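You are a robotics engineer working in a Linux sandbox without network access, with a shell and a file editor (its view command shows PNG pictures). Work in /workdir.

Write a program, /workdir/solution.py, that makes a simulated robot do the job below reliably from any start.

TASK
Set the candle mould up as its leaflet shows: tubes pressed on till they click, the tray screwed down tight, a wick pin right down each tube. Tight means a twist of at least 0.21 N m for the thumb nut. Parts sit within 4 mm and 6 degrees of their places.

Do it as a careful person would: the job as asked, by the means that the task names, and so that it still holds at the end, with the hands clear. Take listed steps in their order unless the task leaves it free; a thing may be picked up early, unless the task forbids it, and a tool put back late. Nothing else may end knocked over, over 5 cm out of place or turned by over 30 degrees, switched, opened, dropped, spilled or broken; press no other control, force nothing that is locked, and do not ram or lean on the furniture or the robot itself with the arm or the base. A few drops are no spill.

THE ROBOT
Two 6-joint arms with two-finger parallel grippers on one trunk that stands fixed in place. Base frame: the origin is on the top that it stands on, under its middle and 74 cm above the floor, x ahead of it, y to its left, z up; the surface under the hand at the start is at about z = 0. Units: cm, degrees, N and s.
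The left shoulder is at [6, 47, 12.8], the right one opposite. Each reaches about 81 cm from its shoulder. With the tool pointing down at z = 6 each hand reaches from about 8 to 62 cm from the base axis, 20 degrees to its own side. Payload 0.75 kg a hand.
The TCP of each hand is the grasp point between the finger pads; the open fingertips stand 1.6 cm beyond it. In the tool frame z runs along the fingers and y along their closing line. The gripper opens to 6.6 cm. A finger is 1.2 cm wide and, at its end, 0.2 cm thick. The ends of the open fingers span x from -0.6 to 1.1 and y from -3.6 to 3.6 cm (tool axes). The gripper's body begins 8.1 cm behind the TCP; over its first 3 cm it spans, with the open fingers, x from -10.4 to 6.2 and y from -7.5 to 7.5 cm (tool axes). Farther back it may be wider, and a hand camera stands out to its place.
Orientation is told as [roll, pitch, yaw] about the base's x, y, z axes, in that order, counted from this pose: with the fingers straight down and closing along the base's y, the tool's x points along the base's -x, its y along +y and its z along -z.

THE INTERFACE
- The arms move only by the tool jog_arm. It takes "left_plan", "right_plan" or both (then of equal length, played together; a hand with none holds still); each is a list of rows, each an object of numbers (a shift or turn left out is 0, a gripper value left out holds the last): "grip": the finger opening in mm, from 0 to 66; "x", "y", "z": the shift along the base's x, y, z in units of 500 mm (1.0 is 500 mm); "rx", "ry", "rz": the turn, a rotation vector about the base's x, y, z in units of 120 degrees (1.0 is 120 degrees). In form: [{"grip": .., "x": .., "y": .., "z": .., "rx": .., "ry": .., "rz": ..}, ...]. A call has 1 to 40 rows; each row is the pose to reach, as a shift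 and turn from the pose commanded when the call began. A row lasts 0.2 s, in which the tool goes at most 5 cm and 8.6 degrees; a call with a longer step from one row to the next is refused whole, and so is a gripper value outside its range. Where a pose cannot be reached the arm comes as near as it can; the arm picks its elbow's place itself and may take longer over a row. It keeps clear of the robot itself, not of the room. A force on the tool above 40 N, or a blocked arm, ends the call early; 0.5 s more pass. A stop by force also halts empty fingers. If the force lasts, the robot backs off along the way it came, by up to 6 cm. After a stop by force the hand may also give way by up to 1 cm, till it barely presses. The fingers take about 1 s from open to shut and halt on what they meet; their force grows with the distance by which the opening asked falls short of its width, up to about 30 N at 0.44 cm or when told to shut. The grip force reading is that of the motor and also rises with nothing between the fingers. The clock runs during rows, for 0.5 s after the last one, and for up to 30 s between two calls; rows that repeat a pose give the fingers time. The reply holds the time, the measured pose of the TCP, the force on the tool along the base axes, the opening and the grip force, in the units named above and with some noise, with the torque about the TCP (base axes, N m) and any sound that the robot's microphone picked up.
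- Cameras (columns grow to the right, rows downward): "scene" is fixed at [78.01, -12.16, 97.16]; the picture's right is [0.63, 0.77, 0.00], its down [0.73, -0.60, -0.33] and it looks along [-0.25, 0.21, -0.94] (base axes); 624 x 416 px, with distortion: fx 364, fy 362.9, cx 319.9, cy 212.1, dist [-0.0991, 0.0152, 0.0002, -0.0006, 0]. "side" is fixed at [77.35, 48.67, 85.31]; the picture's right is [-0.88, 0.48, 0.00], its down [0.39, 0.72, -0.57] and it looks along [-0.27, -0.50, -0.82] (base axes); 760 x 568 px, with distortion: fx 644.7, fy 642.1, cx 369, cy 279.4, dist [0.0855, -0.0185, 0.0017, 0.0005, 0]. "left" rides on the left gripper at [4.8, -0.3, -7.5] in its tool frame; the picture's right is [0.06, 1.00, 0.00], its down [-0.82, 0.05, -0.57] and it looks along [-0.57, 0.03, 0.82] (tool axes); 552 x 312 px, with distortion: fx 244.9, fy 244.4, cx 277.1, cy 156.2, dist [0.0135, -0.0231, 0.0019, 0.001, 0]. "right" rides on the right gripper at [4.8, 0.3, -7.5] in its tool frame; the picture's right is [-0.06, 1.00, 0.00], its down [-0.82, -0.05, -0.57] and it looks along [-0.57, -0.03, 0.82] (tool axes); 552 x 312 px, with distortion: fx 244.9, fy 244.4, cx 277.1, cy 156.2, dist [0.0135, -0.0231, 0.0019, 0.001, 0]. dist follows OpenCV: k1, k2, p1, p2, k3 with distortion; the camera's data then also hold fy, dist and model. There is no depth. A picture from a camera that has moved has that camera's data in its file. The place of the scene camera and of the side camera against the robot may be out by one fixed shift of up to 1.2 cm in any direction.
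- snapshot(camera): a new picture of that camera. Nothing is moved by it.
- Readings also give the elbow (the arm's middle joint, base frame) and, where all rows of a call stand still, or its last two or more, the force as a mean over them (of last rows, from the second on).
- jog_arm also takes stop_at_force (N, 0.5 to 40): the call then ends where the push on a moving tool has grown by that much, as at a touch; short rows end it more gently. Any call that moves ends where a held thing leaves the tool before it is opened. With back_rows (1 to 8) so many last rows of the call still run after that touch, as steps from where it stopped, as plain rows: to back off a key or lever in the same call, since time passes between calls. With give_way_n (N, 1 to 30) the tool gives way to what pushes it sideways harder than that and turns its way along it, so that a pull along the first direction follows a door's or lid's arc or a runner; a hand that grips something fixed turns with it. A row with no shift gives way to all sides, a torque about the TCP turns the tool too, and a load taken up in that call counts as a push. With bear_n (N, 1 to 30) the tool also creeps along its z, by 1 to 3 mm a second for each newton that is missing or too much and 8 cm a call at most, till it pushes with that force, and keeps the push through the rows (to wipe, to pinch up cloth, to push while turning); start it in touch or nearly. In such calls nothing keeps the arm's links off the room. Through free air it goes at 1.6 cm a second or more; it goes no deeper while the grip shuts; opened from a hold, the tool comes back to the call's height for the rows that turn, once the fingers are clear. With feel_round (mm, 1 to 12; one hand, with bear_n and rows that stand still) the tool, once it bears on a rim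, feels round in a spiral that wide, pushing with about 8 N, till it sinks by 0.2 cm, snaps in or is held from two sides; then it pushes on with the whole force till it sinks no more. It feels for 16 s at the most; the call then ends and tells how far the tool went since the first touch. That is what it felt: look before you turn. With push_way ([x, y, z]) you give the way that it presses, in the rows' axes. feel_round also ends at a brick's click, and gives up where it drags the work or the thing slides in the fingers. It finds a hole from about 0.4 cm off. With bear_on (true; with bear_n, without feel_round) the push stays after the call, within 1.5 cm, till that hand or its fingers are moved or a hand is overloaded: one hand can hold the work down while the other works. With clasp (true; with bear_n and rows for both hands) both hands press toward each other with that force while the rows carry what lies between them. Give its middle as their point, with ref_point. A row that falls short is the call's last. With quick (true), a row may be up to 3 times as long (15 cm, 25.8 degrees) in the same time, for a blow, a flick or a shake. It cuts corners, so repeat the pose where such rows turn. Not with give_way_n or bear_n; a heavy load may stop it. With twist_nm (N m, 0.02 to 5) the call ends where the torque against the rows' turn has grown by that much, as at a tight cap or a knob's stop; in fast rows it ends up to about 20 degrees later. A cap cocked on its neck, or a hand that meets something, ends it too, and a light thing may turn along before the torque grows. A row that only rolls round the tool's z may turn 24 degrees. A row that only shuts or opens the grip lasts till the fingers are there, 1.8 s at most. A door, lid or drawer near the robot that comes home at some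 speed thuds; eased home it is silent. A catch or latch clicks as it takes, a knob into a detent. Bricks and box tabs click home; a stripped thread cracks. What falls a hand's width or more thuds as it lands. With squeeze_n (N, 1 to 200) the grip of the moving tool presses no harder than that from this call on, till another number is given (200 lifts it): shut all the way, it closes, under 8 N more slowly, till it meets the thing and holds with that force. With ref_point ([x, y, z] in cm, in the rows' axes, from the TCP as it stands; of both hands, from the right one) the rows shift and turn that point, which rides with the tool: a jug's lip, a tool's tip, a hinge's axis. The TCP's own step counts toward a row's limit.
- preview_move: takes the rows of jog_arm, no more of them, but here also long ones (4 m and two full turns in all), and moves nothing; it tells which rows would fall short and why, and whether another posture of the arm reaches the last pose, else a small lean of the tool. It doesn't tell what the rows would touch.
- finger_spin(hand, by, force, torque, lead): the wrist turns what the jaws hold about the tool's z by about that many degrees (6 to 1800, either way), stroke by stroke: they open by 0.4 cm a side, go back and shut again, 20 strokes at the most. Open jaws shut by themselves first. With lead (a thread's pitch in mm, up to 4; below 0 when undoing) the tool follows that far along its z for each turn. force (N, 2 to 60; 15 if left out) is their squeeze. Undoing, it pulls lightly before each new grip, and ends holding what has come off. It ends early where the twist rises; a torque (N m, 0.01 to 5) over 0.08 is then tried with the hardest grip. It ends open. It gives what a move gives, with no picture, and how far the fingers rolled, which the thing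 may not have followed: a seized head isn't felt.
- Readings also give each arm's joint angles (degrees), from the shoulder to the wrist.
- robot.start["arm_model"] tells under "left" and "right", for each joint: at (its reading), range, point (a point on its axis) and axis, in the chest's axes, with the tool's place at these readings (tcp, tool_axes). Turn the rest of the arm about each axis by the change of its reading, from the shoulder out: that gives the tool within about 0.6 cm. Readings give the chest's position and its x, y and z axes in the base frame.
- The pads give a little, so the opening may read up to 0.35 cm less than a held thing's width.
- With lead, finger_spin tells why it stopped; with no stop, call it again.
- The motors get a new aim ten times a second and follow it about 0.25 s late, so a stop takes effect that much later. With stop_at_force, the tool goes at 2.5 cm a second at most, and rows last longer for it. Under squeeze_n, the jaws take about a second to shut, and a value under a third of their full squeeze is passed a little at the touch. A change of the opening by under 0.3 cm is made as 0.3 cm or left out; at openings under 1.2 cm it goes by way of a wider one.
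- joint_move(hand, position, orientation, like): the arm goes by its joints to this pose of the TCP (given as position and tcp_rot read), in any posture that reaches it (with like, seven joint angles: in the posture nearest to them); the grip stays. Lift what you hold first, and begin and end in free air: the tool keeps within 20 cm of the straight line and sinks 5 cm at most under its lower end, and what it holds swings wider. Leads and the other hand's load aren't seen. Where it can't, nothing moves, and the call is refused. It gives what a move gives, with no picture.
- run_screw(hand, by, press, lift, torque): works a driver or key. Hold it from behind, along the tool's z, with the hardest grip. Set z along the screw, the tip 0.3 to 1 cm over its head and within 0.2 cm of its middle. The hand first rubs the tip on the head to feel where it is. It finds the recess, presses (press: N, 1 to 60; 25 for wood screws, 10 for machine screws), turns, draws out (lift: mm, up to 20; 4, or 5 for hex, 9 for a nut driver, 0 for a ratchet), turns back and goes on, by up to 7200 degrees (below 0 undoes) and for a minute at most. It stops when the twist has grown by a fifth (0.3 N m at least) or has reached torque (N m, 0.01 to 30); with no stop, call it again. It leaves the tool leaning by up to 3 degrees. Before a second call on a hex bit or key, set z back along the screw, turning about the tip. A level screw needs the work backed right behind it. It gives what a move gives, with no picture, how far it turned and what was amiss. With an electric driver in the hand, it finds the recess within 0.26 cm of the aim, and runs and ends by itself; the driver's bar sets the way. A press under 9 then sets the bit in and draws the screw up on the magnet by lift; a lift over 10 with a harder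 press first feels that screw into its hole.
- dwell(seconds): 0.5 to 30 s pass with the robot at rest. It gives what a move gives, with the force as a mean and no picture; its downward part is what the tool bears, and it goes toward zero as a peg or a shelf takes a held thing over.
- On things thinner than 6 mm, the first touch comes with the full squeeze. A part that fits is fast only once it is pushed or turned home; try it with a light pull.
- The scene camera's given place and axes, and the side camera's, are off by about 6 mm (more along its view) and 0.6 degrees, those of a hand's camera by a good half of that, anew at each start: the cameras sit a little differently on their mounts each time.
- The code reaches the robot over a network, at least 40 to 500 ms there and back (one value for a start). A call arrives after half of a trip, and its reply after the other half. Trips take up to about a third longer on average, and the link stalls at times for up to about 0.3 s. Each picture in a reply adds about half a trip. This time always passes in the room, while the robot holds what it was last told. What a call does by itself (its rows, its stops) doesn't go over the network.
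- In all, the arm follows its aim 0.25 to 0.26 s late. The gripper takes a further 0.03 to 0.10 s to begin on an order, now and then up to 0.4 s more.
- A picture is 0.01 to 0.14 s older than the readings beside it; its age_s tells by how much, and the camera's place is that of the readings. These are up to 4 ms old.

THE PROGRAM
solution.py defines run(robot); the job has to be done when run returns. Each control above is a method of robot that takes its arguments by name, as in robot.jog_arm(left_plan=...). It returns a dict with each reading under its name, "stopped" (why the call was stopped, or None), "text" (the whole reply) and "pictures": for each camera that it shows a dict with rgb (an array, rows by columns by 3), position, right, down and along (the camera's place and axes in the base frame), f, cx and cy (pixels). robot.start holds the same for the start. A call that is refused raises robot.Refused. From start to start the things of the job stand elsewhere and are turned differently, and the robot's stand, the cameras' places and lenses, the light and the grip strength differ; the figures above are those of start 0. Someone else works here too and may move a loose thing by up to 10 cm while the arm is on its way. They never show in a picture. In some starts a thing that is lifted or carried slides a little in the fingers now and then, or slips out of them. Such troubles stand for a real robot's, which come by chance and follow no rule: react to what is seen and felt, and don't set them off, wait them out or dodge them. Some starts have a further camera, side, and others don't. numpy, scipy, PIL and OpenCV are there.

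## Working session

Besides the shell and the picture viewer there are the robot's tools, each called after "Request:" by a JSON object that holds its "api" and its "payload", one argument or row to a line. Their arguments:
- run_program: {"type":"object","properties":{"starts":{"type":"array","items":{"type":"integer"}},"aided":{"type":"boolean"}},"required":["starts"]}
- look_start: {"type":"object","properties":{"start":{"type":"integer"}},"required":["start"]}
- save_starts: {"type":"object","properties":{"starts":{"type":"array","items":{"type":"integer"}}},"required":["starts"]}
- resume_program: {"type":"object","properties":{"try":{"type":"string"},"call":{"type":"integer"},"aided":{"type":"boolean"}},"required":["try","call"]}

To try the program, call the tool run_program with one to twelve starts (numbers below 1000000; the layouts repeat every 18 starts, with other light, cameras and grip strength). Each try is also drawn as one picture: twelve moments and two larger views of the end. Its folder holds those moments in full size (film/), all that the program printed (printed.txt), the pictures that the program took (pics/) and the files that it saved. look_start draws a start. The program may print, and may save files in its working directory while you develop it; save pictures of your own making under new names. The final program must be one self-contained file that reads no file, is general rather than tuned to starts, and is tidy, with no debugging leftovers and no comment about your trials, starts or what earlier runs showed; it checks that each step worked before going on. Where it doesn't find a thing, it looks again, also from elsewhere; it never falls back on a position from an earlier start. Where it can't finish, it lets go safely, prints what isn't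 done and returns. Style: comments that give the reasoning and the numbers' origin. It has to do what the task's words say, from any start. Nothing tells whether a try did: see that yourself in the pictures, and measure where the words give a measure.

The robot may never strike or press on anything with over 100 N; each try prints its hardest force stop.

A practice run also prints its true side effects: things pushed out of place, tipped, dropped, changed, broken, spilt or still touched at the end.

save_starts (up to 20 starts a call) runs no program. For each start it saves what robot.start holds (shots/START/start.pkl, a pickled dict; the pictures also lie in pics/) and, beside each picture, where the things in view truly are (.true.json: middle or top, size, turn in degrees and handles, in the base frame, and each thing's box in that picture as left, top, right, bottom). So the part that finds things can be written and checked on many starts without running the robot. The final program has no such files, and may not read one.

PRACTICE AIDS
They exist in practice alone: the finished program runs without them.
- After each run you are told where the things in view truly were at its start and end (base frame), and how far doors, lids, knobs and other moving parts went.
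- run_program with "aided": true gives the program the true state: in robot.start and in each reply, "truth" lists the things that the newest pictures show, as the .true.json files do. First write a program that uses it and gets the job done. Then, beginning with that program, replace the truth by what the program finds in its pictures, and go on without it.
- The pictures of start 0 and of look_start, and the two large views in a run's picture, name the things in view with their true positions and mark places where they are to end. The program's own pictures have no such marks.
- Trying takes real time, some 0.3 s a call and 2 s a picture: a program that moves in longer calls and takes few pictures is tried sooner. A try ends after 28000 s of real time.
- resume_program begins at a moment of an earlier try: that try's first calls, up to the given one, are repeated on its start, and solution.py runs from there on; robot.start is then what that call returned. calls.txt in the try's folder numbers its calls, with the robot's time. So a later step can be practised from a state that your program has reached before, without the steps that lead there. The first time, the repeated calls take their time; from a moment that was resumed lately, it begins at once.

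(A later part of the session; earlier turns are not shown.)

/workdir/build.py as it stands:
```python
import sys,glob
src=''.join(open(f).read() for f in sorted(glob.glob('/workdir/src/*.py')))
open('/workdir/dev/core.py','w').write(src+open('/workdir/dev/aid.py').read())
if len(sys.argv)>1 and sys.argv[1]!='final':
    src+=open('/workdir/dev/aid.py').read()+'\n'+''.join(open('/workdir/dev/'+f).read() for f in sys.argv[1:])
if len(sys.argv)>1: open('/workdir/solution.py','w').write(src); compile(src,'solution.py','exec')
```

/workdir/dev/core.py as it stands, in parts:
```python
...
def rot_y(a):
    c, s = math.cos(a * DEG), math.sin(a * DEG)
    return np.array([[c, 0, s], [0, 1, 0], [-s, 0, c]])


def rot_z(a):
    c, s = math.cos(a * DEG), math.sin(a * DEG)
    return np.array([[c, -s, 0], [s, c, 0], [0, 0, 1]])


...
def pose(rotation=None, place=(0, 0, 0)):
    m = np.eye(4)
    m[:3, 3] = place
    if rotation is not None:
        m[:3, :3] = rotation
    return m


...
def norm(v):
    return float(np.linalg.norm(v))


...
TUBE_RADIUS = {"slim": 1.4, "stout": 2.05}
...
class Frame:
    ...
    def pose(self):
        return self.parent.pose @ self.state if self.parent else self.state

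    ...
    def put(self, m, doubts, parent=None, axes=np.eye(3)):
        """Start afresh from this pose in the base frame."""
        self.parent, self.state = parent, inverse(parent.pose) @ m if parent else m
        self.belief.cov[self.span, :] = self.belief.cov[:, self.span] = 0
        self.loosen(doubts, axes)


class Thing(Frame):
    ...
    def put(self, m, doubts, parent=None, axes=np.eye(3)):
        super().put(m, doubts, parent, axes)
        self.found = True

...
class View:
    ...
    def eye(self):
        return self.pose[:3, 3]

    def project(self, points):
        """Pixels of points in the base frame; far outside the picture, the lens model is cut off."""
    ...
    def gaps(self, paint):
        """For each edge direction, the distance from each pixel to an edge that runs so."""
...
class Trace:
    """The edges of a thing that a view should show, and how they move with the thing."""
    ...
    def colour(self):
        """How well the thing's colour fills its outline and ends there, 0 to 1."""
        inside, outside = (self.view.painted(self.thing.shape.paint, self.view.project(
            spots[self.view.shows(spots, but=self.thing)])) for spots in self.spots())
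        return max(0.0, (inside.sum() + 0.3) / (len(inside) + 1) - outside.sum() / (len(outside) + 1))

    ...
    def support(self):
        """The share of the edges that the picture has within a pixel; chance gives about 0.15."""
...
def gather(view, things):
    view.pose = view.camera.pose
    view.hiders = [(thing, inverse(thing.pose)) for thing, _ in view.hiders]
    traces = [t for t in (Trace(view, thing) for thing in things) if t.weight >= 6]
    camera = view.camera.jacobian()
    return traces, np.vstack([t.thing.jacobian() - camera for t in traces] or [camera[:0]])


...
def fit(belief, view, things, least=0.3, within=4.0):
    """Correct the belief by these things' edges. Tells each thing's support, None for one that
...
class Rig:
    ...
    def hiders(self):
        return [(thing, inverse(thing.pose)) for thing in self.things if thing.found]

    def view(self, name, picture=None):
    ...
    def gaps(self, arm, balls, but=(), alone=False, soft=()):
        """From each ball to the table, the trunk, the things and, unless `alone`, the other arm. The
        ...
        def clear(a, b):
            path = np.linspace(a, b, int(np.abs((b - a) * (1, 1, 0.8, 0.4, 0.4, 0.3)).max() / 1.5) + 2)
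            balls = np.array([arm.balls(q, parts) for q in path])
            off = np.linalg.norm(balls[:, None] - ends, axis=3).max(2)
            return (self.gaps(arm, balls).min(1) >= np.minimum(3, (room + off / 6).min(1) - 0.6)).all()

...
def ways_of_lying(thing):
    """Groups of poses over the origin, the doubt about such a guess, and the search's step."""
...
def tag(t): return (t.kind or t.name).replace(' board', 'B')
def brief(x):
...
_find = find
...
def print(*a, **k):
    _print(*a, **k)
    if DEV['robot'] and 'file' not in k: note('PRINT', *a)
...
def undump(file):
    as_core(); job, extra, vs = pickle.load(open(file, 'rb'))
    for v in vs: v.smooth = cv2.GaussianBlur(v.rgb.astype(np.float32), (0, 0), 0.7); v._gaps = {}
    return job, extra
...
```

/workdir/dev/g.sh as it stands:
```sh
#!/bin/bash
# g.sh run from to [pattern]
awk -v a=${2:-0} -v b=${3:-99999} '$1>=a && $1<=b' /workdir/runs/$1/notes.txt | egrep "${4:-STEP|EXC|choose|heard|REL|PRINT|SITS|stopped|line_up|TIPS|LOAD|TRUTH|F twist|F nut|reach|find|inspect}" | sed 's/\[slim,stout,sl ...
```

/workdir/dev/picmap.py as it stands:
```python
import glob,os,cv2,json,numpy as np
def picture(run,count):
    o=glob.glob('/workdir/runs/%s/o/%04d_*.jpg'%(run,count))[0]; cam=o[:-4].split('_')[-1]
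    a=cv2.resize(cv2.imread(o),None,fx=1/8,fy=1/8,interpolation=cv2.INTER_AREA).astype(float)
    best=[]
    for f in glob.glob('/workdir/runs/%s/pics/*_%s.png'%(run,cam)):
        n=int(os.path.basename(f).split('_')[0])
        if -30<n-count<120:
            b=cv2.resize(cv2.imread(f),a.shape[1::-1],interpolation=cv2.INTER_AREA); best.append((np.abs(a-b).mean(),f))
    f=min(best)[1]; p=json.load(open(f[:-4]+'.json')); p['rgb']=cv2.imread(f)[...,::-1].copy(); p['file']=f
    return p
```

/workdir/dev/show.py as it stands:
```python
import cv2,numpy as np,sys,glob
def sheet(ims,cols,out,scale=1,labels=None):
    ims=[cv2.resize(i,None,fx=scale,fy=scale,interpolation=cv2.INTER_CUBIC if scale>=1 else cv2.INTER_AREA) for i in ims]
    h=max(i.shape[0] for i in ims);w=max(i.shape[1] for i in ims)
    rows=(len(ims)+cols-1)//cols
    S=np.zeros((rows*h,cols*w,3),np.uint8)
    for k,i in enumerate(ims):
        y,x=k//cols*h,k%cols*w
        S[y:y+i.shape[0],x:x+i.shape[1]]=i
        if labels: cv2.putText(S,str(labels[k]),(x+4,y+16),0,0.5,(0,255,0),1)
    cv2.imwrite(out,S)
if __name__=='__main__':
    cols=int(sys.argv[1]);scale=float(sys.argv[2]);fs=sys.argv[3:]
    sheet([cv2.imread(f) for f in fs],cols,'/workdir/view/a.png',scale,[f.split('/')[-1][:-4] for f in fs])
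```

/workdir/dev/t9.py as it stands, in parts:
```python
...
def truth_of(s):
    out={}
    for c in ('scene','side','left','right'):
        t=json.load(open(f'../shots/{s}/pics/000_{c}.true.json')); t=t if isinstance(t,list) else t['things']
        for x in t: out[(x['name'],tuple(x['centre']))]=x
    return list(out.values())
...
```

```bash
cd /workdir && cat src/c_vision.py
```

```text
# ---------------------------------------------------------------------------------------------
# What is known, and how well. The arms, the cameras and the things form a tree of frames, and
# one Kalman filter holds the doubt about all of them. So a picture of a known thing corrects
# the arm that took it, and the place of a held part against its seat is known far better than
# either of them is in the base frame.
# ---------------------------------------------------------------------------------------------
def doubt(shift, angle):
    """Six standard deviations from cm and degrees, each one number or three."""
    return np.r_[np.broadcast_to(shift, 3), np.broadcast_to(angle, 3) * DEG]


class Belief:
    def __init__(self):
        self.cov, self.members = np.zeros((0, 0)), []

    def enrol(self, member, doubts):
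        self.members.append(member)
        self.cov = block_diag(self.cov, np.diag(np.square(doubts)))
        return slice(len(self.cov) - len(doubts), len(self.cov))

    def correct(self, delta):
        for member in self.members:
            member.correct(delta[member.span])

    def learn(self, rows, miss, doubts):
        """Take in a measurement: these rows times the unknowns should change by `miss`."""
        reach = self.cov @ rows.T
        gain = reach @ np.linalg.inv(rows @ reach + np.diag(np.square(doubts)))
        self.correct(gain @ miss)
        self.cov = self.cov - gain @ reach.T

    def save(self):
        return self.cov.copy(), [member.state for member in self.members]

    def restore(self, saved):
        self.cov = saved[0].copy()
        for member, state in zip(self.members, saved[1]):
            member.state = state


class Frame:
    """A pose that rides with its parent; `state` is the pose in the parent's frame."""

    def __init__(self, belief, state, doubts, parent=None):
        self.belief, self.state, self.parent = belief, state, parent
        self.span = belief.enrol(self, doubts)

    @property
    def pose(self):
        return self.parent.pose @ self.state if self.parent else self.state

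    @property
    def place(self):
        return self.pose[:3, 3]

    def correct(self, delta):
        self.state = self.state @ nudge(delta)

    def since(self, state):
        """The correction that leads from an earlier state to the present one."""
        by = inverse(state) @ self.state
        return np.r_[by[:3, 3], turn_vector(by[:3, :3])]

    def jacobian(self):
        """The shift and turn about the origin for a unit of each of the filter's unknowns."""
        j = self.parent.jacobian() if self.parent else np.zeros((6, len(self.belief.cov)))
        j[:, self.span] += twists(self.pose)
        return j

    def shifts(self, at, against=None):
        """The same for a point that rides with this frame, as seen from another frame."""
        return twists(pose(place=-at))[:3] @ (self.jacobian() - (against.jacobian() if against else 0))

    def loosen(self, doubts, axes=np.eye(3), pivot=None):
        """Add doubt, given along these axes and about this point, since the frame may have moved."""
        spread = twists(inverse(self.pose) @ pose(axes, self.place if pivot is None else pivot)) * doubts
        self.belief.cov[self.span, self.span] += spread @ spread.T

    def relabel(self, by):
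        """Swap its axes for others, in which it looks the same."""
        cov, change = self.belief.cov, twists(inverse(by))
        cov[self.span] = change @ cov[self.span]
        cov[:, self.span] = cov[:, self.span] @ change.T
        self.state = self.state @ by

    def put(self, m, doubts, parent=None, axes=np.eye(3)):
        """Start afresh from this pose in the base frame."""
        self.parent, self.state = parent, inverse(parent.pose) @ m if parent else m
        self.belief.cov[self.span, :] = self.belief.cov[:, self.span] = 0
        self.loosen(doubts, axes)


class Thing(Frame):
    def __init__(self, belief, name, shape, kind=None):
        super().__init__(belief, np.eye(4), np.zeros(6))
        self.name, self.shape, self.kind, self.found = name, shape, kind, False
        self.middle, self.radius = shape.bounds()

    def put(self, m, doubts, parent=None, axes=np.eye(3)):
        super().put(m, doubts, parent, axes)
        self.found = True

    def loosen(self, doubts, axes=np.eye(3), pivot=None):
        super().loosen(doubts, axes, pivot)
        if self.name in ("tube", "nut", "pin"):  # no picture tells a round thing's spin, so it is left alone
            self.belief.cov[self.span.stop - 1, :] = self.belief.cov[:, self.span.stop - 1] = 0

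    def lose(self):
        """It keeps its last place, as a hint where to look."""
        self.put(self.pose, np.zeros(6))
        self.found = False


# ---------------------------------------------------------------------------------------------
# Pictures, and the fitting of shapes' edges to them.
# ---------------------------------------------------------------------------------------------
def given_pose(picture):
    """A camera's pose as its picture tells it: x is the picture's right, y its down."""
    axes = np.transpose([picture["right"], picture["down"], picture["along"]])
    return pose(Rotation.from_matrix(axes).as_matrix(), picture["position"])


# Colours as log(red/green), log(blue/green) and log(green), each less that of the table's wood in
# the same picture, which takes out the light and the cast. They run from shade to glare.
PAINTS = {
    "wood": [(0.0, 0.0, -0.4), (0.0, 0.01, 0.1)],
    "slate": [(-0.3, 0.39, -0.8), (-0.3, 0.42, -0.3)],
    "green": [(-0.35, 0.2, -0.85), (-0.37, 0.25, -0.4)],
    "paper": [(-0.16, 0.28, -0.3), (-0.17, 0.32, 0.25)],
    "steel": [(-0.06, 0.12, -0.7), (-0.13, 0.23, -0.3), (-0.19, 0.33, 0.15), (-0.25, 0.42, 0.5)],
    "copper": [(0.36, -0.22, -0.9), (0.29, -0.14, -0.3), (0.22, -0.12, 0.05), (0.06, 0.0, 0.25)],
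    "brass": [(0.13, -0.48, -0.9), (0.06, -0.32, -0.2), (-0.04, -0.24, 0.2), (-0.2, -0.05, 0.42)],
    "black": [(-0.16, 0.3, -1.9), (-0.16, 0.3, -0.85)]}


class View:
    WAYS = 8  # edge directions that are told apart

    def __init__(self, picture, camera):
        self.camera, self.pose, self.rgb = camera, camera.pose, np.asarray(picture["rgb"])
        self.smooth = cv2.GaussianBlur(self.rgb.astype(np.float32), (0, 0), 0.7)
        self.size = np.array(self.rgb.shape[1::-1])
        self.focal = np.array([picture["f"], picture.get("fy", picture["f"])], float)
        self.centre = np.array([picture["cx"], picture["cy"]], float)
        self.lens = np.array(picture.get("dist", np.zeros(5)), float)
        self.covered = np.zeros(self.rgb.shape[:2], np.uint8)  # by the camera's own fingers
        self.blind, self.explained = self.covered.copy(), self.covered.copy()
        self.hiders, self.balls = [], np.zeros((0, 4))  # things as they stood; the arms
        self._gaps, self._nearness, self._paints = {}, {}, {}

    @property
    def eye(self):
        return self.pose[:3, 3]

    def project(self, points):
        """Pixels of points in the base frame; far outside the picture, the lens model is cut off."""
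        c = (np.asarray(points, float) - self.eye) @ self.pose[:3, :3]
        x, y = np.moveaxis((c[..., :2] / c[..., 2:].clip(0.01)).clip(-1.5, 1.5), -1, 0)
        k1, k2, p1, p2, k3 = self.lens
        r = x * x + y * y
        bend = 1 + r.clip(0, 2) * (k1 + r.clip(0, 2) * (k2 + r.clip(0, 2) * k3))
        return self.centre + self.focal * np.stack(
            [x * bend + 2 * p1 * x * y + p2 * (r + 2 * x * x),
             y * bend + 2 * p2 * x * y + p1 * (r + 2 * y * y)], -1)

    def shows(self, points, but=None):
        """Which points are in the picture and not behind a finger, an arm or a thing."""
        uv = self.project(points)
        ok = ((uv > 4) & (uv < self.size - 5)).all(1) & ((points - self.eye) @ self.pose[:3, 2] > 2)
        ok[ok] = self.covered[uv[ok, 1].astype(int), uv[ok, 0].astype(int)] == 0
        if len(self.balls) and ok.any():
            rays, out = points[ok] - self.eye, self.balls[:, :3] - self.eye
            far = np.linalg.norm(rays, axis=1, keepdims=True)
            along = rays / far @ out.T
            inside = self.balls[:, 3] ** 2 - (out * out).sum(1) + along ** 2
            ok[ok] = ~((inside > 0) & (along > 0) & (along - np.sqrt(inside.clip(0)) < far)).any(1)
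        for thing, back in self.hiders:
            if thing is not but and ok.any():
                ok[ok] = ~thing.shape.hides(apply(back, points[ok]), apply(back, self.eye), 0.03)
        return ok

    def way(self, normals):
        angle = np.arctan2(normals[..., 1], normals[..., 0])
        return np.round(angle * self.WAYS / math.pi).astype(int) % self.WAYS

    def likeness(self, paint):
        """For each pixel, how like that paint it is: 1 on its line of colours."""
        if None not in self._paints:
            log = np.log(self.smooth + 8)
            colours = np.dstack([log[..., 0] - log[..., 1], log[..., 2] - log[..., 1], log[..., 1]])
            some = colours[::4, ::4].reshape(-1, 3)
            usual = (0.27, -0.5, 5.1)  # bare wood under middling light
            wood = some[(np.abs(some - usual) < (0.16, 0.17, 0.5)).all(1)]
            self._paints[None] = (colours - np.float32(np.median(wood, 0) if len(wood) > 200 else usual))
        if paint not in self._paints:
            scale, best = np.float32((0.06, 0.07, 0.18)), np.inf
            line = np.float32(PAINTS[paint]) / scale
            for a, b in zip(line, line[1:]):
                off = self._paints[None] / scale - a
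                off -= (off @ (b - a) / ((b - a) @ (b - a))).clip(0, 1)[..., None] * (b - a)
                best = np.minimum(best, np.einsum("ijk,ijk->ij", off, off))
            self._paints[paint] = np.exp(-best / 2)
        return self._paints[paint]

    def painted(self, paint, uv):
        """The odds, 0 to 1, that these pixels have that paint and not that of what lies under."""
        if (paint,) not in self._paints:
            odds = self.likeness(paint) / (0.03 + sum(map(self.likeness, {paint, "wood", "slate"})))
            odds[[0, -1]] = odds[:, [0, -1]] = 0
            self._paints[paint,] = odds
        u, v = np.moveaxis((uv + 0.5).astype(np.int32).clip(0, self.size - 1), -1, 0)
        return self._paints[paint,][v, u] * (self.blind[v, u] == 0)

    def relief(self, paint):
        """The picture in which edges are sought, as logarithms, so that shade doesn't weaken
        them. Steel has bright streaks that mimic an outline, so there hue counts far more."""
        shiny = paint == "steel"
        if shiny not in self._paints:
            log = np.log(self.smooth + 25)
            grey = log.mean(2, keepdims=True)
            self._paints[shiny] = 0.25 * grey + 2.5 * (log - grey) if shiny else log
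        return self._paints[shiny]

    def gaps(self, paint):
        """For each edge direction, the distance from each pixel to an edge that runs so."""
        shiny = paint == "steel"
        if shiny not in self._gaps:
            dx, dy = (cv2.Sobel(self.relief(paint), cv2.CV_32F, *d, scale=1 / 8) for d in ((1, 0), (0, 1)))
            xx, yy, xy = (dx * dx).sum(2), (dy * dy).sum(2), (dx * dy).sum(2)
            angle = np.arctan2(2 * xy, xx - yy) / 2
            strength = 1000 * np.sqrt(np.hypot(xx - yy, 2 * xy))  # per mille a pixel
            grain = float(np.clip(2.2 * np.median(strength), 20, 40))
            strength *= 1 - 0.7 * cv2.erode((2 * self.likeness("wood")).clip(0, 1), np.ones((5, 5)))
            edges = cv2.Canny((strength * np.cos(angle)).astype(np.int16),
                              (strength * np.sin(angle)).astype(np.int16),
                              grain, 2 * grain, L2gradient=True) > 0
            edges &= self.explained == 0
            gaps, half = [], self.WAYS / 2
            for k in range(self.WAYS):
                off = np.abs((angle * self.WAYS / math.pi - k + half) % self.WAYS - half)
                gaps.append(cv2.distanceTransform((~(edges & (off < 0.9))).astype(np.uint8), cv2.DIST_L2, 3))
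            self._gaps[shiny] = np.minimum(gaps, 50)
        return self._gaps[shiny]

    def leftovers(self):
        """This view without the arms, and without the edges of things that are already found."""
        rest = copy.copy(self)
        rest.blind, rest.explained, rest._gaps, rest._nearness = self.covered.copy(), 0 * self.covered, {}, {}
        depths = (self.balls[:, :3] - self.eye) @ self.pose[:3, 2]
        for uv, ball, depth in zip(self.project(self.balls[:, :3]), self.balls, depths):
            if depth > 5:
                cv2.circle(rest.blind, uv.astype(int).tolist(), int(self.focal[0] * ball[3] / depth), 1, -1)
        for thing, _ in self.hiders:
            trace = Trace(self, thing)
            half = trace.normals[:, ::-1] * (1, -1) * trace.lengths[:, None] / 2
            strokes = np.round(np.stack([trace.uv - half, trace.uv + half], 1)).astype(np.int32)
            cv2.polylines(rest.explained, list(strokes), False, 1, 2)
            if thing.name == "leaflet":  # it shows pictures of the very parts
                sheet = apply(thing.pose, grid(*np.linspace(*thing.shape.boxes[0], 16).T))
                sheet = sheet[(sheet - self.eye) @ self.pose[:3, 2] > 1]
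                if len(sheet):
                    cv2.fillPoly(rest.blind, [cv2.convexHull(self.project(sheet).astype(np.int32))], 1)
        rest.explained |= rest.blind
        return rest

    def nearness(self, paint, blur, ways, uv):
        """About 1 on an edge of that direction and 0 on average, so clutter doesn't attract."""
        key = paint == "steel", blur
        if key not in self._nearness:
            near = np.exp(-0.5 * (self.gaps(paint) / blur) ** 2)
            wide = (int(6 * blur) + 9,) * 2
            near = np.array([n - 0.7 * cv2.blur(n, wide) for n in near])
            near[:, [0, -1]] = near[:, :, [0, -1]] = 0  # for what lies outside the picture
            self._nearness[key] = near.ravel()
        u = (uv[..., 0] + 0.5).astype(np.int32).clip(0, self.size[0] - 1)
        v = (uv[..., 1] + 0.5).astype(np.int32).clip(0, self.size[1] - 1)
        return self._nearness[key][(ways * self.size[1] + v) * self.size[0] + u]

    def crossings(self, paint, uv, normals):
        """Offsets and contrasts of the four clearest edges within 5 pixels along each normal.
        These are taken from the plain picture, as logarithms would draw them to the dark side."""
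        steps = np.arange(-6, 6.1, 0.5)
        profile = 0
        for aside in (-1, 0, 1):
            at = (uv + aside * normals[:, ::-1] * (1, -1))[:, None] + steps[:, None] * normals[:, None]
            profile = profile + cv2.remap(self.smooth, at.astype(np.float32), None, cv2.INTER_CUBIC,
                                          borderMode=cv2.BORDER_REPLICATE) / 3
        light = cv2.blur(profile, (9, 1))[:, 1:-1].clip(0) + 25
        change = profile[:, 2:] - profile[:, :-2]
        if paint == "steel":
            change = 2 * change - 1.4 * light * (change / light).mean(2, keepdims=True)
        slope, light = np.linalg.norm(change, axis=2), light.mean(2)[:, 1:-1]
        a, b, c = slope[:, :-2], slope[:, 1:-1], slope[:, 2:]
        peak = (b > a) & (b >= c)
        offsets = steps[2:-2] + peak * 0.25 * (a - c) / (a - 2 * b + c).clip(None, -1e-6)
        contrast = peak * b / light
        best = np.argsort(-contrast, 1)[:, :4]
        return np.take_along_axis(offsets, best, 1), np.take_along_axis(contrast, best, 1)


class Trace:
    """The edges of a thing that a view should show, and how they move with the thing."""

    def __init__(self, view, thing, anywhere=None):
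        m = thing.pose if anywhere is None else anywhere
        eye = apply(inverse(m), view.eye)
        points, steps = thing.shape.edges(eye)
        ok = ~thing.shape.hides(points, eye, -0.02)
        if anywhere is None:
            ok[ok] = view.shows(apply(m, points[ok]), but=thing)
        self.points = apply(m, points[ok])
        self.uv = view.project(self.points)
        along = 20 * (view.project(apply(m, points[ok] + steps[ok] / 20)) - self.uv)
        self.lengths = np.linalg.norm(along, axis=1).clip(1e-6)
        self.normals = along[:, ::-1] * (1, -1) / self.lengths[:, None]
        self.weights = np.minimum(self.lengths / 3, 1)  # points under 3 pixels apart tell the same
        self.thing, self.view, self.weight, self.pose = thing, view, self.weights.sum(), m

    def spots(self):
        """Points on the thing that should have its colour, and points round it that shouldn't."""
        shape, back = self.thing.shape, inverse(self.pose)
        eye = apply(back, self.view.eye)
        points, steps = (p[::len(self.points) // 40 + 1] for p in shape.edges(eye))
        aside = np.cross(steps, points - eye)
        off = 0.2 + 1.5 * norm(eye) / self.view.focal[0]  # beyond the blur of the outline
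        aside *= off / np.linalg.norm(aside, axis=1, keepdims=True).clip(1e-9)
        halo = np.vstack([points + aside, points - aside])
        halo = halo[~shape.hides(2 * halo - eye, eye, off / 2)]
        return apply(self.pose, shape.spots[~shape.hides(shape.spots, eye, -0.05)]), apply(self.pose, halo)

    def colour(self):
        """How well the thing's colour fills its outline and ends there, 0 to 1."""
        inside, outside = (self.view.painted(self.thing.shape.paint, self.view.project(
            spots[self.view.shows(spots, but=self.thing)])) for spots in self.spots())
        return max(0.0, (inside.sum() + 0.3) / (len(inside) + 1) - outside.sum() / (len(outside) + 1))

    def motion(self):
        """N x 2 x 6: pixels for a shift and turn about the origin."""
        by_shift = np.stack([(self.view.project(self.points + e) - self.uv) * 100
                             for e in np.eye(3) / 100], -1)
        return np.concatenate([by_shift, np.cross(self.points[:, None], by_shift)], -1)

    def support(self):
        """The share of the edges that the picture has within a pixel; chance gives about 0.15."""
        if self.weight < 3:
            return 0.0
        at = self.view.way(self.normals), *np.round(self.uv.T[::-1]).astype(int)
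        there = self.view.gaps(self.thing.shape.paint)[at]
        return float(self.weights @ (there < 1.2) / self.weight)


def gather(view, things):
    view.pose = view.camera.pose
    view.hiders = [(thing, inverse(thing.pose)) for thing, _ in view.hiders]
    traces = [t for t in (Trace(view, thing) for thing in things) if t.weight >= 6]
    camera = view.camera.jacobian()
    return traces, np.vstack([t.thing.jacobian() - camera for t in traces] or [camera[:0]])


def search(belief, view, things, within):
    """Draw guesses from the doubt and anneal them onto the edges, so that the fit that follows
    starts within a pixel or two. Tells by how many pixels the edges were moved."""
    traces, jacobian = gather(view, things)
    if not traces:
        return 0.0
    values, vectors = np.linalg.eigh(jacobian @ belief.cov @ jacobian.T)
    values = values.clip(1e-12)
    root = vectors * np.sqrt(values)
    moves = np.concatenate([t.motion() @ root[6 * k:6 * k + 6] for k, t in enumerate(traces)])
    uv, normals, weights = (np.concatenate([getattr(t, name) for t in traces])
                            for name in ("uv", "normals", "weights"))
    total, thin = weights.sum(), slice(None, None, len(uv) // 300 + 1)
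    moves, uv, normals, weights = moves[thin], uv[thin], normals[thin], weights[thin] / weights[thin].sum()
    across = np.einsum("ni,nik->nk", normals * np.sqrt(weights)[:, None], moves)
    _, pixels, modes = np.linalg.svd(across, full_matrices=False)
    pixels, modes = pixels[pixels > 0.3][:8], modes[pixels > 0.3][:8]
    if not len(pixels) or pixels[0] < 0.8:
        return 0.0
    most = within * view.focal[0] / norm(traces[0].points.mean(0) - view.eye)
    pixels, modes = np.minimum(pixels, most), modes * np.minimum(1, most / pixels)[:, None]
    moves = (moves @ modes.T).reshape(-1, len(modes)).T.astype(np.float32)
    ways, gain, paint = view.way(normals), min(60.0, 0.7 * total), traces[0].thing.shape.paint
    random = np.random.default_rng(len(uv))
    guesses = random.standard_normal((1600 if pixels[0] > 3 else 400, len(modes))) * 1.3
    guesses[0] = 0
    for blur in [b for b in (5, 2.5, 2.5) if b < pixels[0]] + [1.2, 1.2]:
        at = uv.astype(np.float32) + (guesses.astype(np.float32) @ moves).reshape(len(guesses), -1, 2)
        score = gain * view.nearness(paint, blur, ways, at) @ weights - (guesses ** 2).sum(1) / 2
        best = guesses[np.argsort(-score)[:25]]
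        scatter = random.standard_normal((500, len(modes))) * np.minimum(0.5, 0.5 * blur / pixels)
        guesses = np.vstack([best, np.tile(best, (20, 1)) + scatter])
    belief.correct(belief.cov @ jacobian.T @ (vectors / np.sqrt(values)) @ modes.T @ best[0])
    return norm(best[0] * pixels)


def refine(belief, view, things, before):
    """One step of the iterated filter from `before`, the state that the doubt is about. Each
    edge point picks among the picture's edges by contrast and nearness, ever more strictly."""
    traces, jacobian = gather(view, things)
    if not traces:
        return belief.cov
    so_far = np.zeros(len(belief.cov))
    for member, state in zip(belief.members, before):
        so_far[member.span] = member.since(state)
    rows = [np.einsum("ni,nik->nk", t.normals, t.motion()) for t in traces]
    found = [view.crossings(t.thing.shape.paint, t.uv, t.normals) for t in traces]
    reach = belief.cov @ jacobian.T
    spread, now = jacobian @ reach, jacobian @ so_far
    # A shape's sizes and the edges' own bias make all points of a thing err together.
    common = block_diag(*[(lambda s: s @ s.T)(twists(pose(place=t.points.mean(0))) * doubt(
        0.008 + 0.0005 * norm(t.points.mean(0) - view.eye), 0.06)) for t in traces])
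    step = np.zeros(len(jacobian))
    for strict in (2.0, 1.5, 1.2, 1.0, 0.8, 0.8):
        blocks, pulls = [], []
        for k, (trace, row, (offsets, contrast)) in enumerate(zip(traces, rows, found)):
            miss = offsets - (row @ step[6 * k:6 * k + 6])[:, None]
            liking = contrast.clip(0, 0.2) * np.exp(-0.5 * (miss / strict) ** 2)
            pick = np.arange(len(miss)), liking.argmax(1)
            weight = (trace.weights * liking[pick] ** 2 / (liking[pick] + 0.04) / (liking.sum(1) + 1e-9)
                      / (1 + (miss[pick] / strict) ** 2) / 0.6 ** 2)
            blocks.append(row.T @ (row * weight[:, None]))
            pulls.append(row.T @ (weight * offsets[pick]))
        information = block_diag(*blocks)
        damping = np.linalg.inv(np.eye(len(step)) + information @ (spread + common))
        pull = damping @ (np.concatenate(pulls) + information @ now)
        step = (spread + common) @ pull - now
    belief.correct(reach @ pull - so_far)
    cov = belief.cov - reach @ damping @ information @ reach.T
    return (cov + cov.T) / 2


def fit(belief, view, things, least=0.3, within=4.0):
    """Correct the belief by these things' edges. Tells each thing's support, None for one that
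    is out of sight. A thing with less than `least` isn't where it was thought to be, and
    is left out. It is looked for about `within` cm at most."""
    before, verdict = belief.save(), dict.fromkeys(things)
    while things:
        if search(belief, view, things, within) > 12:  # so far, the edges' motion isn't linear
            search(belief, view, things, within)
        refine(belief, view, things, before[1])
        cov = refine(belief, view, things, before[1])
        seen = {t.thing: t.support() for t in gather(view, things)[0]}
        verdict.update(seen)
        if seen and min(seen.values()) >= least:
            belief.cov = cov
            break
        belief.restore(before)
        things = [thing for thing in seen if thing is not min(seen, key=seen.get)]
    gather(view, [])
    return verdict
```

```bash
cd /workdir && python3 dev/show.py 2 0.6 runs/046_start60/o/{0177_right,0183_right}.jpg; ls dev/t*.py | tr '\n' ' '; grep -l "find0\|find%" dev/t*.py
```

```text
dev/t1.py dev/t10.py dev/t11.py dev/t12.py dev/t13.py dev/t14.py dev/t15.py dev/t16.py dev/t17.py dev/t18.py dev/t19.py dev/t2.py dev/t20.py dev/t21.py dev/t22.py dev/t23.py dev/t24.py dev/t25.py dev/t26.py dev/t27.py dev/t28.py dev/t29.py dev/t3.py dev/t30.py dev/t31.py dev/t32.py dev/t33.py dev/t34.py dev/t35.py dev/t36.py dev/t37.py dev/t38.py dev/t39.py dev/t4.py dev/t40.py dev/t41.py dev/t42.py dev/t43.py dev/t44.py dev/t45.py dev/t46.py dev/t47.py dev/t48.py dev/t49.py dev/t5.py dev/t50.py dev/t51.py dev/t52.py dev/t53.py dev/t54.py dev/t55.py dev/t56.py dev/t57.py dev/t6.py dev/t7.py dev/t8.py dev/t9.py dev/top.py dev/t45.py
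```

View /workdir/view/a.png

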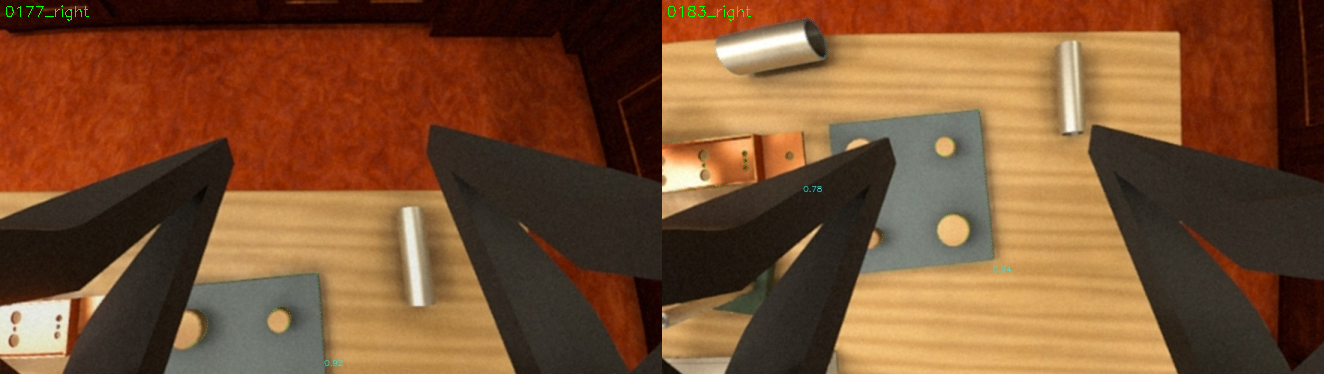

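```bash
cd /workdir && python3 build.py >/dev/null; cd dev; cat > t58.py <<'E'
from replay import *
core.note=lambda *a: None
run,n=sys.argv[1],int(sys.argv[2])
j,(views,wanted,region,least)=undump('/workdir/runs/%s/find%04d.pk'%(run,n))
print([ (tag(t),np.round(t.place,1), t.parent and getattr(t.parent,'name','arm')) for t in j.things if t.found])
_s=core.sweep
def sw(*a):
    g=_s(*a); print('sweep',a[2].kind,len(a[3]),[brief(m) for m in g[:6]]); return g
core.sweep=sw
_b=core.backing
def bk(v,t):
    r=_b(v,t); print('   back',t.kind,brief(t.pose),'%.2f'%r,[('%.2f/%.2f'%(x.support(),x.colour())) for w in v for x in gather(w,[t])[0]]); return r
core.backing=bk
core._find(j,views,wanted,region,least)
print([brief(t.pose) if t.found else None for t in wanted])
E
python3 t58.py 046_start60 183 2>&1 | cut -c1-220
```

```text
[('leaflet', array([33.7,  6.1, -0. ]), None), ('foot', array([44.6,  6.5,  0. ]), None), ('tray', array([55.9,  3.2, -0. ]), None), ('tubeB', array([ 53. , -23.7,  -0. ]), None), ('pinB', array([53.3, 33.9, -0. ]), None
sweep slim 30 ['[ 64.   -41.39   1.4 ]/90', '[ 64.   -41.39   1.4 ]/90', '[ 70.   -15.39   1.4 ]/90', '[ 59.   -40.89   1.4 ]/90', '[ 48.   -28.39   2.29]/90', '[ 59.   -41.39   1.4 ]/90']
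   back slim [ 64.16 -41.     1.55]/91 0.31 ['0.48/0.54', '0.37/0.56', '0.55/0.71']
   back slim [ 64.16 -41.     1.55]/89 0.31 ['0.48/0.53', '0.37/0.56', '0.54/0.71']
   back slim [ 70.   -15.39   1.4 ]/90 0.05 ['0.12/0.01', '0.20/0.08', '0.02/0.02']
   back slim [ 59.   -40.89   1.4 ]/90 0.07 ['0.40/0.58', '0.03/0.19', '0.00/0.06']
   back slim [ 48.   -28.39   2.29]/90 0.03 ['0.04/0.32', '0.05/0.10', '0.07/0.28']
   back slim [ 59.51 -41.88   1.43]/90 0.12 ['0.68/0.45', '0.02/0.23']
sweep slim 1 ['[ 49.5  -29.39   5.64]/180', '[ 67.5  -41.89   4.75]/180', '[ 57.5  -27.89   5.64]/180', '[ 68.   -40.39   4.75]/180', '[ 66.   -32.39   4.75]/180', '[ 64.5  -50.89   4.75]/180']
   back slim [ 49.99 -29.84   5.62]/180 0.12 ['0.01/0.00', '0.59/0.18', '0.06/0.22']
   back slim [ 67.48 -42.39   4.76]/179 0.10 ['0.59/0.21', '0.19/0.08', '0.01/0.28']
   back slim [ 57.5  -27.89   5.64]/180 0.03 ['0.05/0.10', '0.05/0.16', '0.07/0.26']
sweep stout 30 ['[ 64.   -40.89   2.05]/90', '[ 64.5  -42.39   2.05]/90', '[ 48.5  -31.39   2.94]/90', '[ 50.5  -29.89   2.94]/90', '[ 61.5  -37.89   2.05]/90', '[ 61.   -25.39   2.94]/90']
   back stout [ 63.23 -42.29   2.11]/91 0.10 ['0.77/0.42', '0.04/0.32', '0.00/0.26']
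   back stout [ 63.81 -43.03   2.13]/89 0.10 ['0.40/0.57', '0.06/0.24', '0.00/0.18']
   back stout [ 48.5  -31.39   2.94]/90 0.00 ['0.00/0.21', '0.00/0.01', '0.00/0.17']
   back stout [ 50.5  -29.89   2.94]/90 0.02 ['0.03/0.04', '0.05/0.11', '0.08/0.05']
   back stout [ 60.81 -36.4    2.14]/91 0.11 ['0.02/0.32', '0.43/0.00']
   back stout [ 61.   -25.39   2.94]/90 0.02 ['0.06/0.23', '0.01/0.11', '0.03/0.13']
sweep stout 1 ['[ 67.   -42.39   4.75]/180', '[ 65.5  -32.39   4.75]/180', '[ 61.5  -41.39   4.75]/180', '[ 68.5  -40.89   4.75]/180', '[ 63.5  -50.89   4.75]/180', '[ 65.5  -33.89   4.75]/180']
   back stout [ 66.76 -42.58   4.77]/179 0.09 ['0.60/0.04', '0.16/0.24', '0.00/0.26']
   back stout [ 65.5  -32.39   4.75]/180 0.03 ['0.10/0.04', '0.02/0.01', '0.19/0.17']
   back stout [ 60.87 -42.42   4.76]/180 0.09 ['0.43/0.48', '0.06/0.32']
[None, None, None]
```

```bash
cd /workdir/dev; cat > t59.py <<'E'
from replay import *
from show import sheet
core.note=lambda *a: None
run,n=sys.argv[1],int(sys.argv[2]); kind=sys.argv[3]; x,y,yaw=map(float,sys.argv[4:7])
j,(views,wanted,region,least)=undump('/workdir/runs/%s/find%04d.pk'%(run,n))
t=[w for w in wanted if w.kind==kind][0]
t.put(pose(rot_z(yaw)@rot_y(90),(x,y,TUBE_RADIUS[kind])),ways_of_lying(t)[1])
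views=sorted(views,key=lambda view: view.eye[2]/view.focal[0])
ims=[]
for v in views:
    v.hiders=j.hiders(); print(fit(j.belief,v,[t],least=0.35,within=0.4), brief(t.pose))
for v in views:
    gather(v,[]); tr=Trace(v,t); c=v.project(t.place).astype(int); r=int(v.focal[0]*7/norm(t.place-v.eye))
    S=max(2,int(200/r))
    e=(v.gaps('steel').min(0)<0.5)
    im=v.rgb[...,::-1].copy(); im2=im.copy(); im2[e]=(0,0,255)
    out=[]
    for i in (im,im2):
        i=cv2.resize(i,None,fx=S,fy=S,interpolation=cv2.INTER_NEAREST)
        for p in tr.uv: cv2.circle(i,tuple(((p+.5)*S).astype(int).tolist()),1,(0,255,0),-1)
        out.append(i[max(0,(c[1]-r)*S):(c[1]+r)*S,max(0,(c[0]-r)*S):(c[0]+r)*S])
    ims+=out; print(tr.support(),tr.colour())
sheet(ims[::2]+ims[1::2],len(views),'/workdir/view/a.png')
E
python3 t59.py 046_start60 183 slim 64 -41.39 3
```

```text
{<core.Thing object at 0x7f6ddb943650>: 0.6224431561903665} [ 63.31 -41.75   1.4 ]/89
{<core.Thing object at 0x7f6ddb943650>: 0.3756386029142307} [ 63.9  -40.89   1.98]/96
{<core.Thing object at 0x7f6ddb943650>: 0.32348254530714804} [ 63.9  -40.89   1.98]/96
0.7302755368107813 0.55349976
0.3756386029142307 0.54416734
0.3234825775188786 0.63643605
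```

View /workdir/view/a.png

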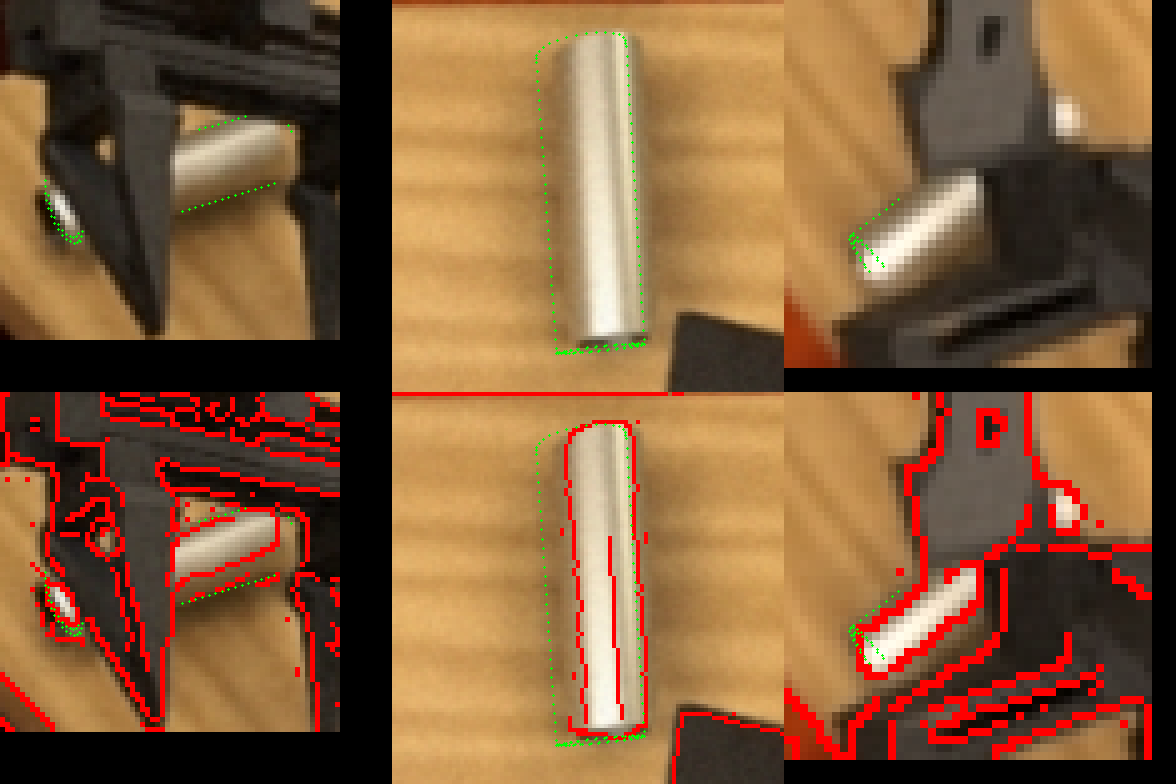

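```bash
cd /workdir; cat dev/t45.py; ls runs/04[3-6]*/find*.pk | wc -l; ls -d runs/04[0-6]*; nproc; uptime
```

```text
from core import *
import core,glob,re
from picmap import picture
core.note=lambda *a:None
for run in sys.argv[1:]:
    L=open('../runs/%s/notes.txt'%run).read().split('\n')
    for i,l in enumerate(L):
        if 'find [nut' in l:
            c=int(l.split()[0])
            try: job,(views,wanted,region,least)=undump('../runs/%s/find%04d.pk'%(run,c))
            except Exception as e: continue
            for n in job.nuts: n.shape=nut_shape()
            t0=time.time(); tried=core._find(job,views,wanted,region,least)
            print(run[4:],c,'old',re.findall(r"'(\[.*?\]/\d+)'",l))
            for n in wanted:
                if n.found:
                    near=[(s,m[2,2]<-.5) for s,k,m in tried if norm(m[:3,3]-n.place)<1.5]
                    print('     new',brief(n.pose),'up %.2f down %.2f'%tuple(max([s for s,f in near if f==w]+[0]) for w in (False,True)),'%.0fs'%(time.time()-t0),flush=True)
353
runs/040_start37
runs/040_start41
runs/040_start44
runs/040_start46
runs/040_start47
runs/040_start49
runs/041_start40
runs/041_start42
runs/041_start48
runs/041_start50
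runs/041_start51
runs/041_start52
runs/042_start52
runs/043_start38
runs/043_start53
runs/043_start58
runs/043_start62
runs/043_start67
runs/043_start68
runs/044_start55
runs/044_start64
runs/044_start65
runs/044_start71
runs/044_start76
runs/044_start85
runs/045_start64
runs/046_start60
runs/046_start73
runs/046_start80
runs/046_start82
runs/046_start86
runs/046_start94
2
 00:25:37 up 1 day,  1:30,  0 users,  load average: 0.16, 0.12, 0.06
```

```bash
cd /workdir/dev; cat > t60.py <<'E'
from replay import *
from t9 import truth_of
core.note=lambda *a: None
_b=core.backing; got=[]
def bk(v,t):
    r=_b(v,t); got.append((r,t.kind,t.pose.copy())); return r
core.backing=bk
for run in sys.argv[1:]:
    s=int(run.split('start')[1])%18
    T=[t for t in truth_of(s) if 'mould tube' in t['name']]
    for f in sorted(glob.glob('/workdir/runs/%s/find*.pk'%run))[:12]:
        try: j,(views,wanted,region,least)=undump(f)
        except Exception as e: continue
        if wanted[0].name!='tube': continue
        got.clear()
        try: core._find(j,views,wanted,region,least)
        except Exception as e: print(run,f[-7:-3],'EXC',e); continue
        kept=[]
        for r,k,m in sorted(got,key=lambda g:-g[0]):
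            if r>0.14 and all(norm(m[:3,3]-o[2][:3,3])>3.5 for o in kept): kept.append((r,k,m))
        print(run,f[-7:-3],' '.join('%s%s%.2f%s'%('T' if min(norm(m[:2,3]-np.array(t['centre'][:2])) for t in T)<2.2 else 'F',k[1],r,'|' if abs(m[2,2])>.7 else '-')+('' if r>.33 and min(norm(m[:2,3]-np.array(t['centre'][:2])) for t in T)<2.2 else str(np.round(m[:2,3]).astype(int))) for r,k,m in kept),flush=True)
E
cp core.py /tmp/core_at_t60.py
(OMP_NUM_THREADS=1 python3 t60.py $(cd ../runs; ls -d 043* 044* 046*) > /tmp/t60.txt 2>&1 &) ; sleep 2; cd ..; W=170 dev/g.sh 046_start86 0 9999 'STEP|PRINT|SITS' | sed -n '8,50p'
```

```text
 271 SITS True
 271 STEP a tube hasn't clicked
 299 STEP the tray isn't on
 403 SITS False
 403 PRINT Trouble: the tray doesn't lie on the tubes
 403 STEP the tray isn't on
 450 SITS True
 450 STEP not both nuts are on
 491 SITS True
 491 STEP a nut isn't tight
 694 STEP not both nuts are on
 754 SITS True
 754 STEP a nut isn't tight
 970 STEP not all wick pins are in
1039 PRINT Trouble: the pin slipped out of the fingers
1041 STEP not all wick pins are in
1127 SITS True
1127 STEP not all wick pins are in
1183 SITS False
1183 PRINT Trouble: the pin isn't right down
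1183 STEP not all wick pins are in
1240 SITS True
1240 STEP not all wick pins are in
1308 SITS False
1308 PRINT Trouble: the pin isn't right down
1308 STEP not all wick pins are in
1378 SITS True
1378 STEP not all wick pins are in
1468 PRINT Trouble: no pin is to be seen where a hand can take it
1468 STEP not all wick pins are in
1559 PRINT Trouble: no pin is to be seen where a hand can take it
1559 STEP not all wick pins are in
1649 PRINT Trouble: no pin is to be seen where a hand can take it
1649 STEP not all wick pins are in
1739 PRINT Trouble: no pin is to be seen where a hand can take it
1739 STEP not all wick pins are in
1829 PRINT Trouble: no pin is to be seen where a hand can take it
1829 STEP not all wick pins are in
1920 PRINT Trouble: no pin is to be seen where a hand can take it
1925 PRINT LEFT ['not all wick pins are in'] time 4372 real 5317
```

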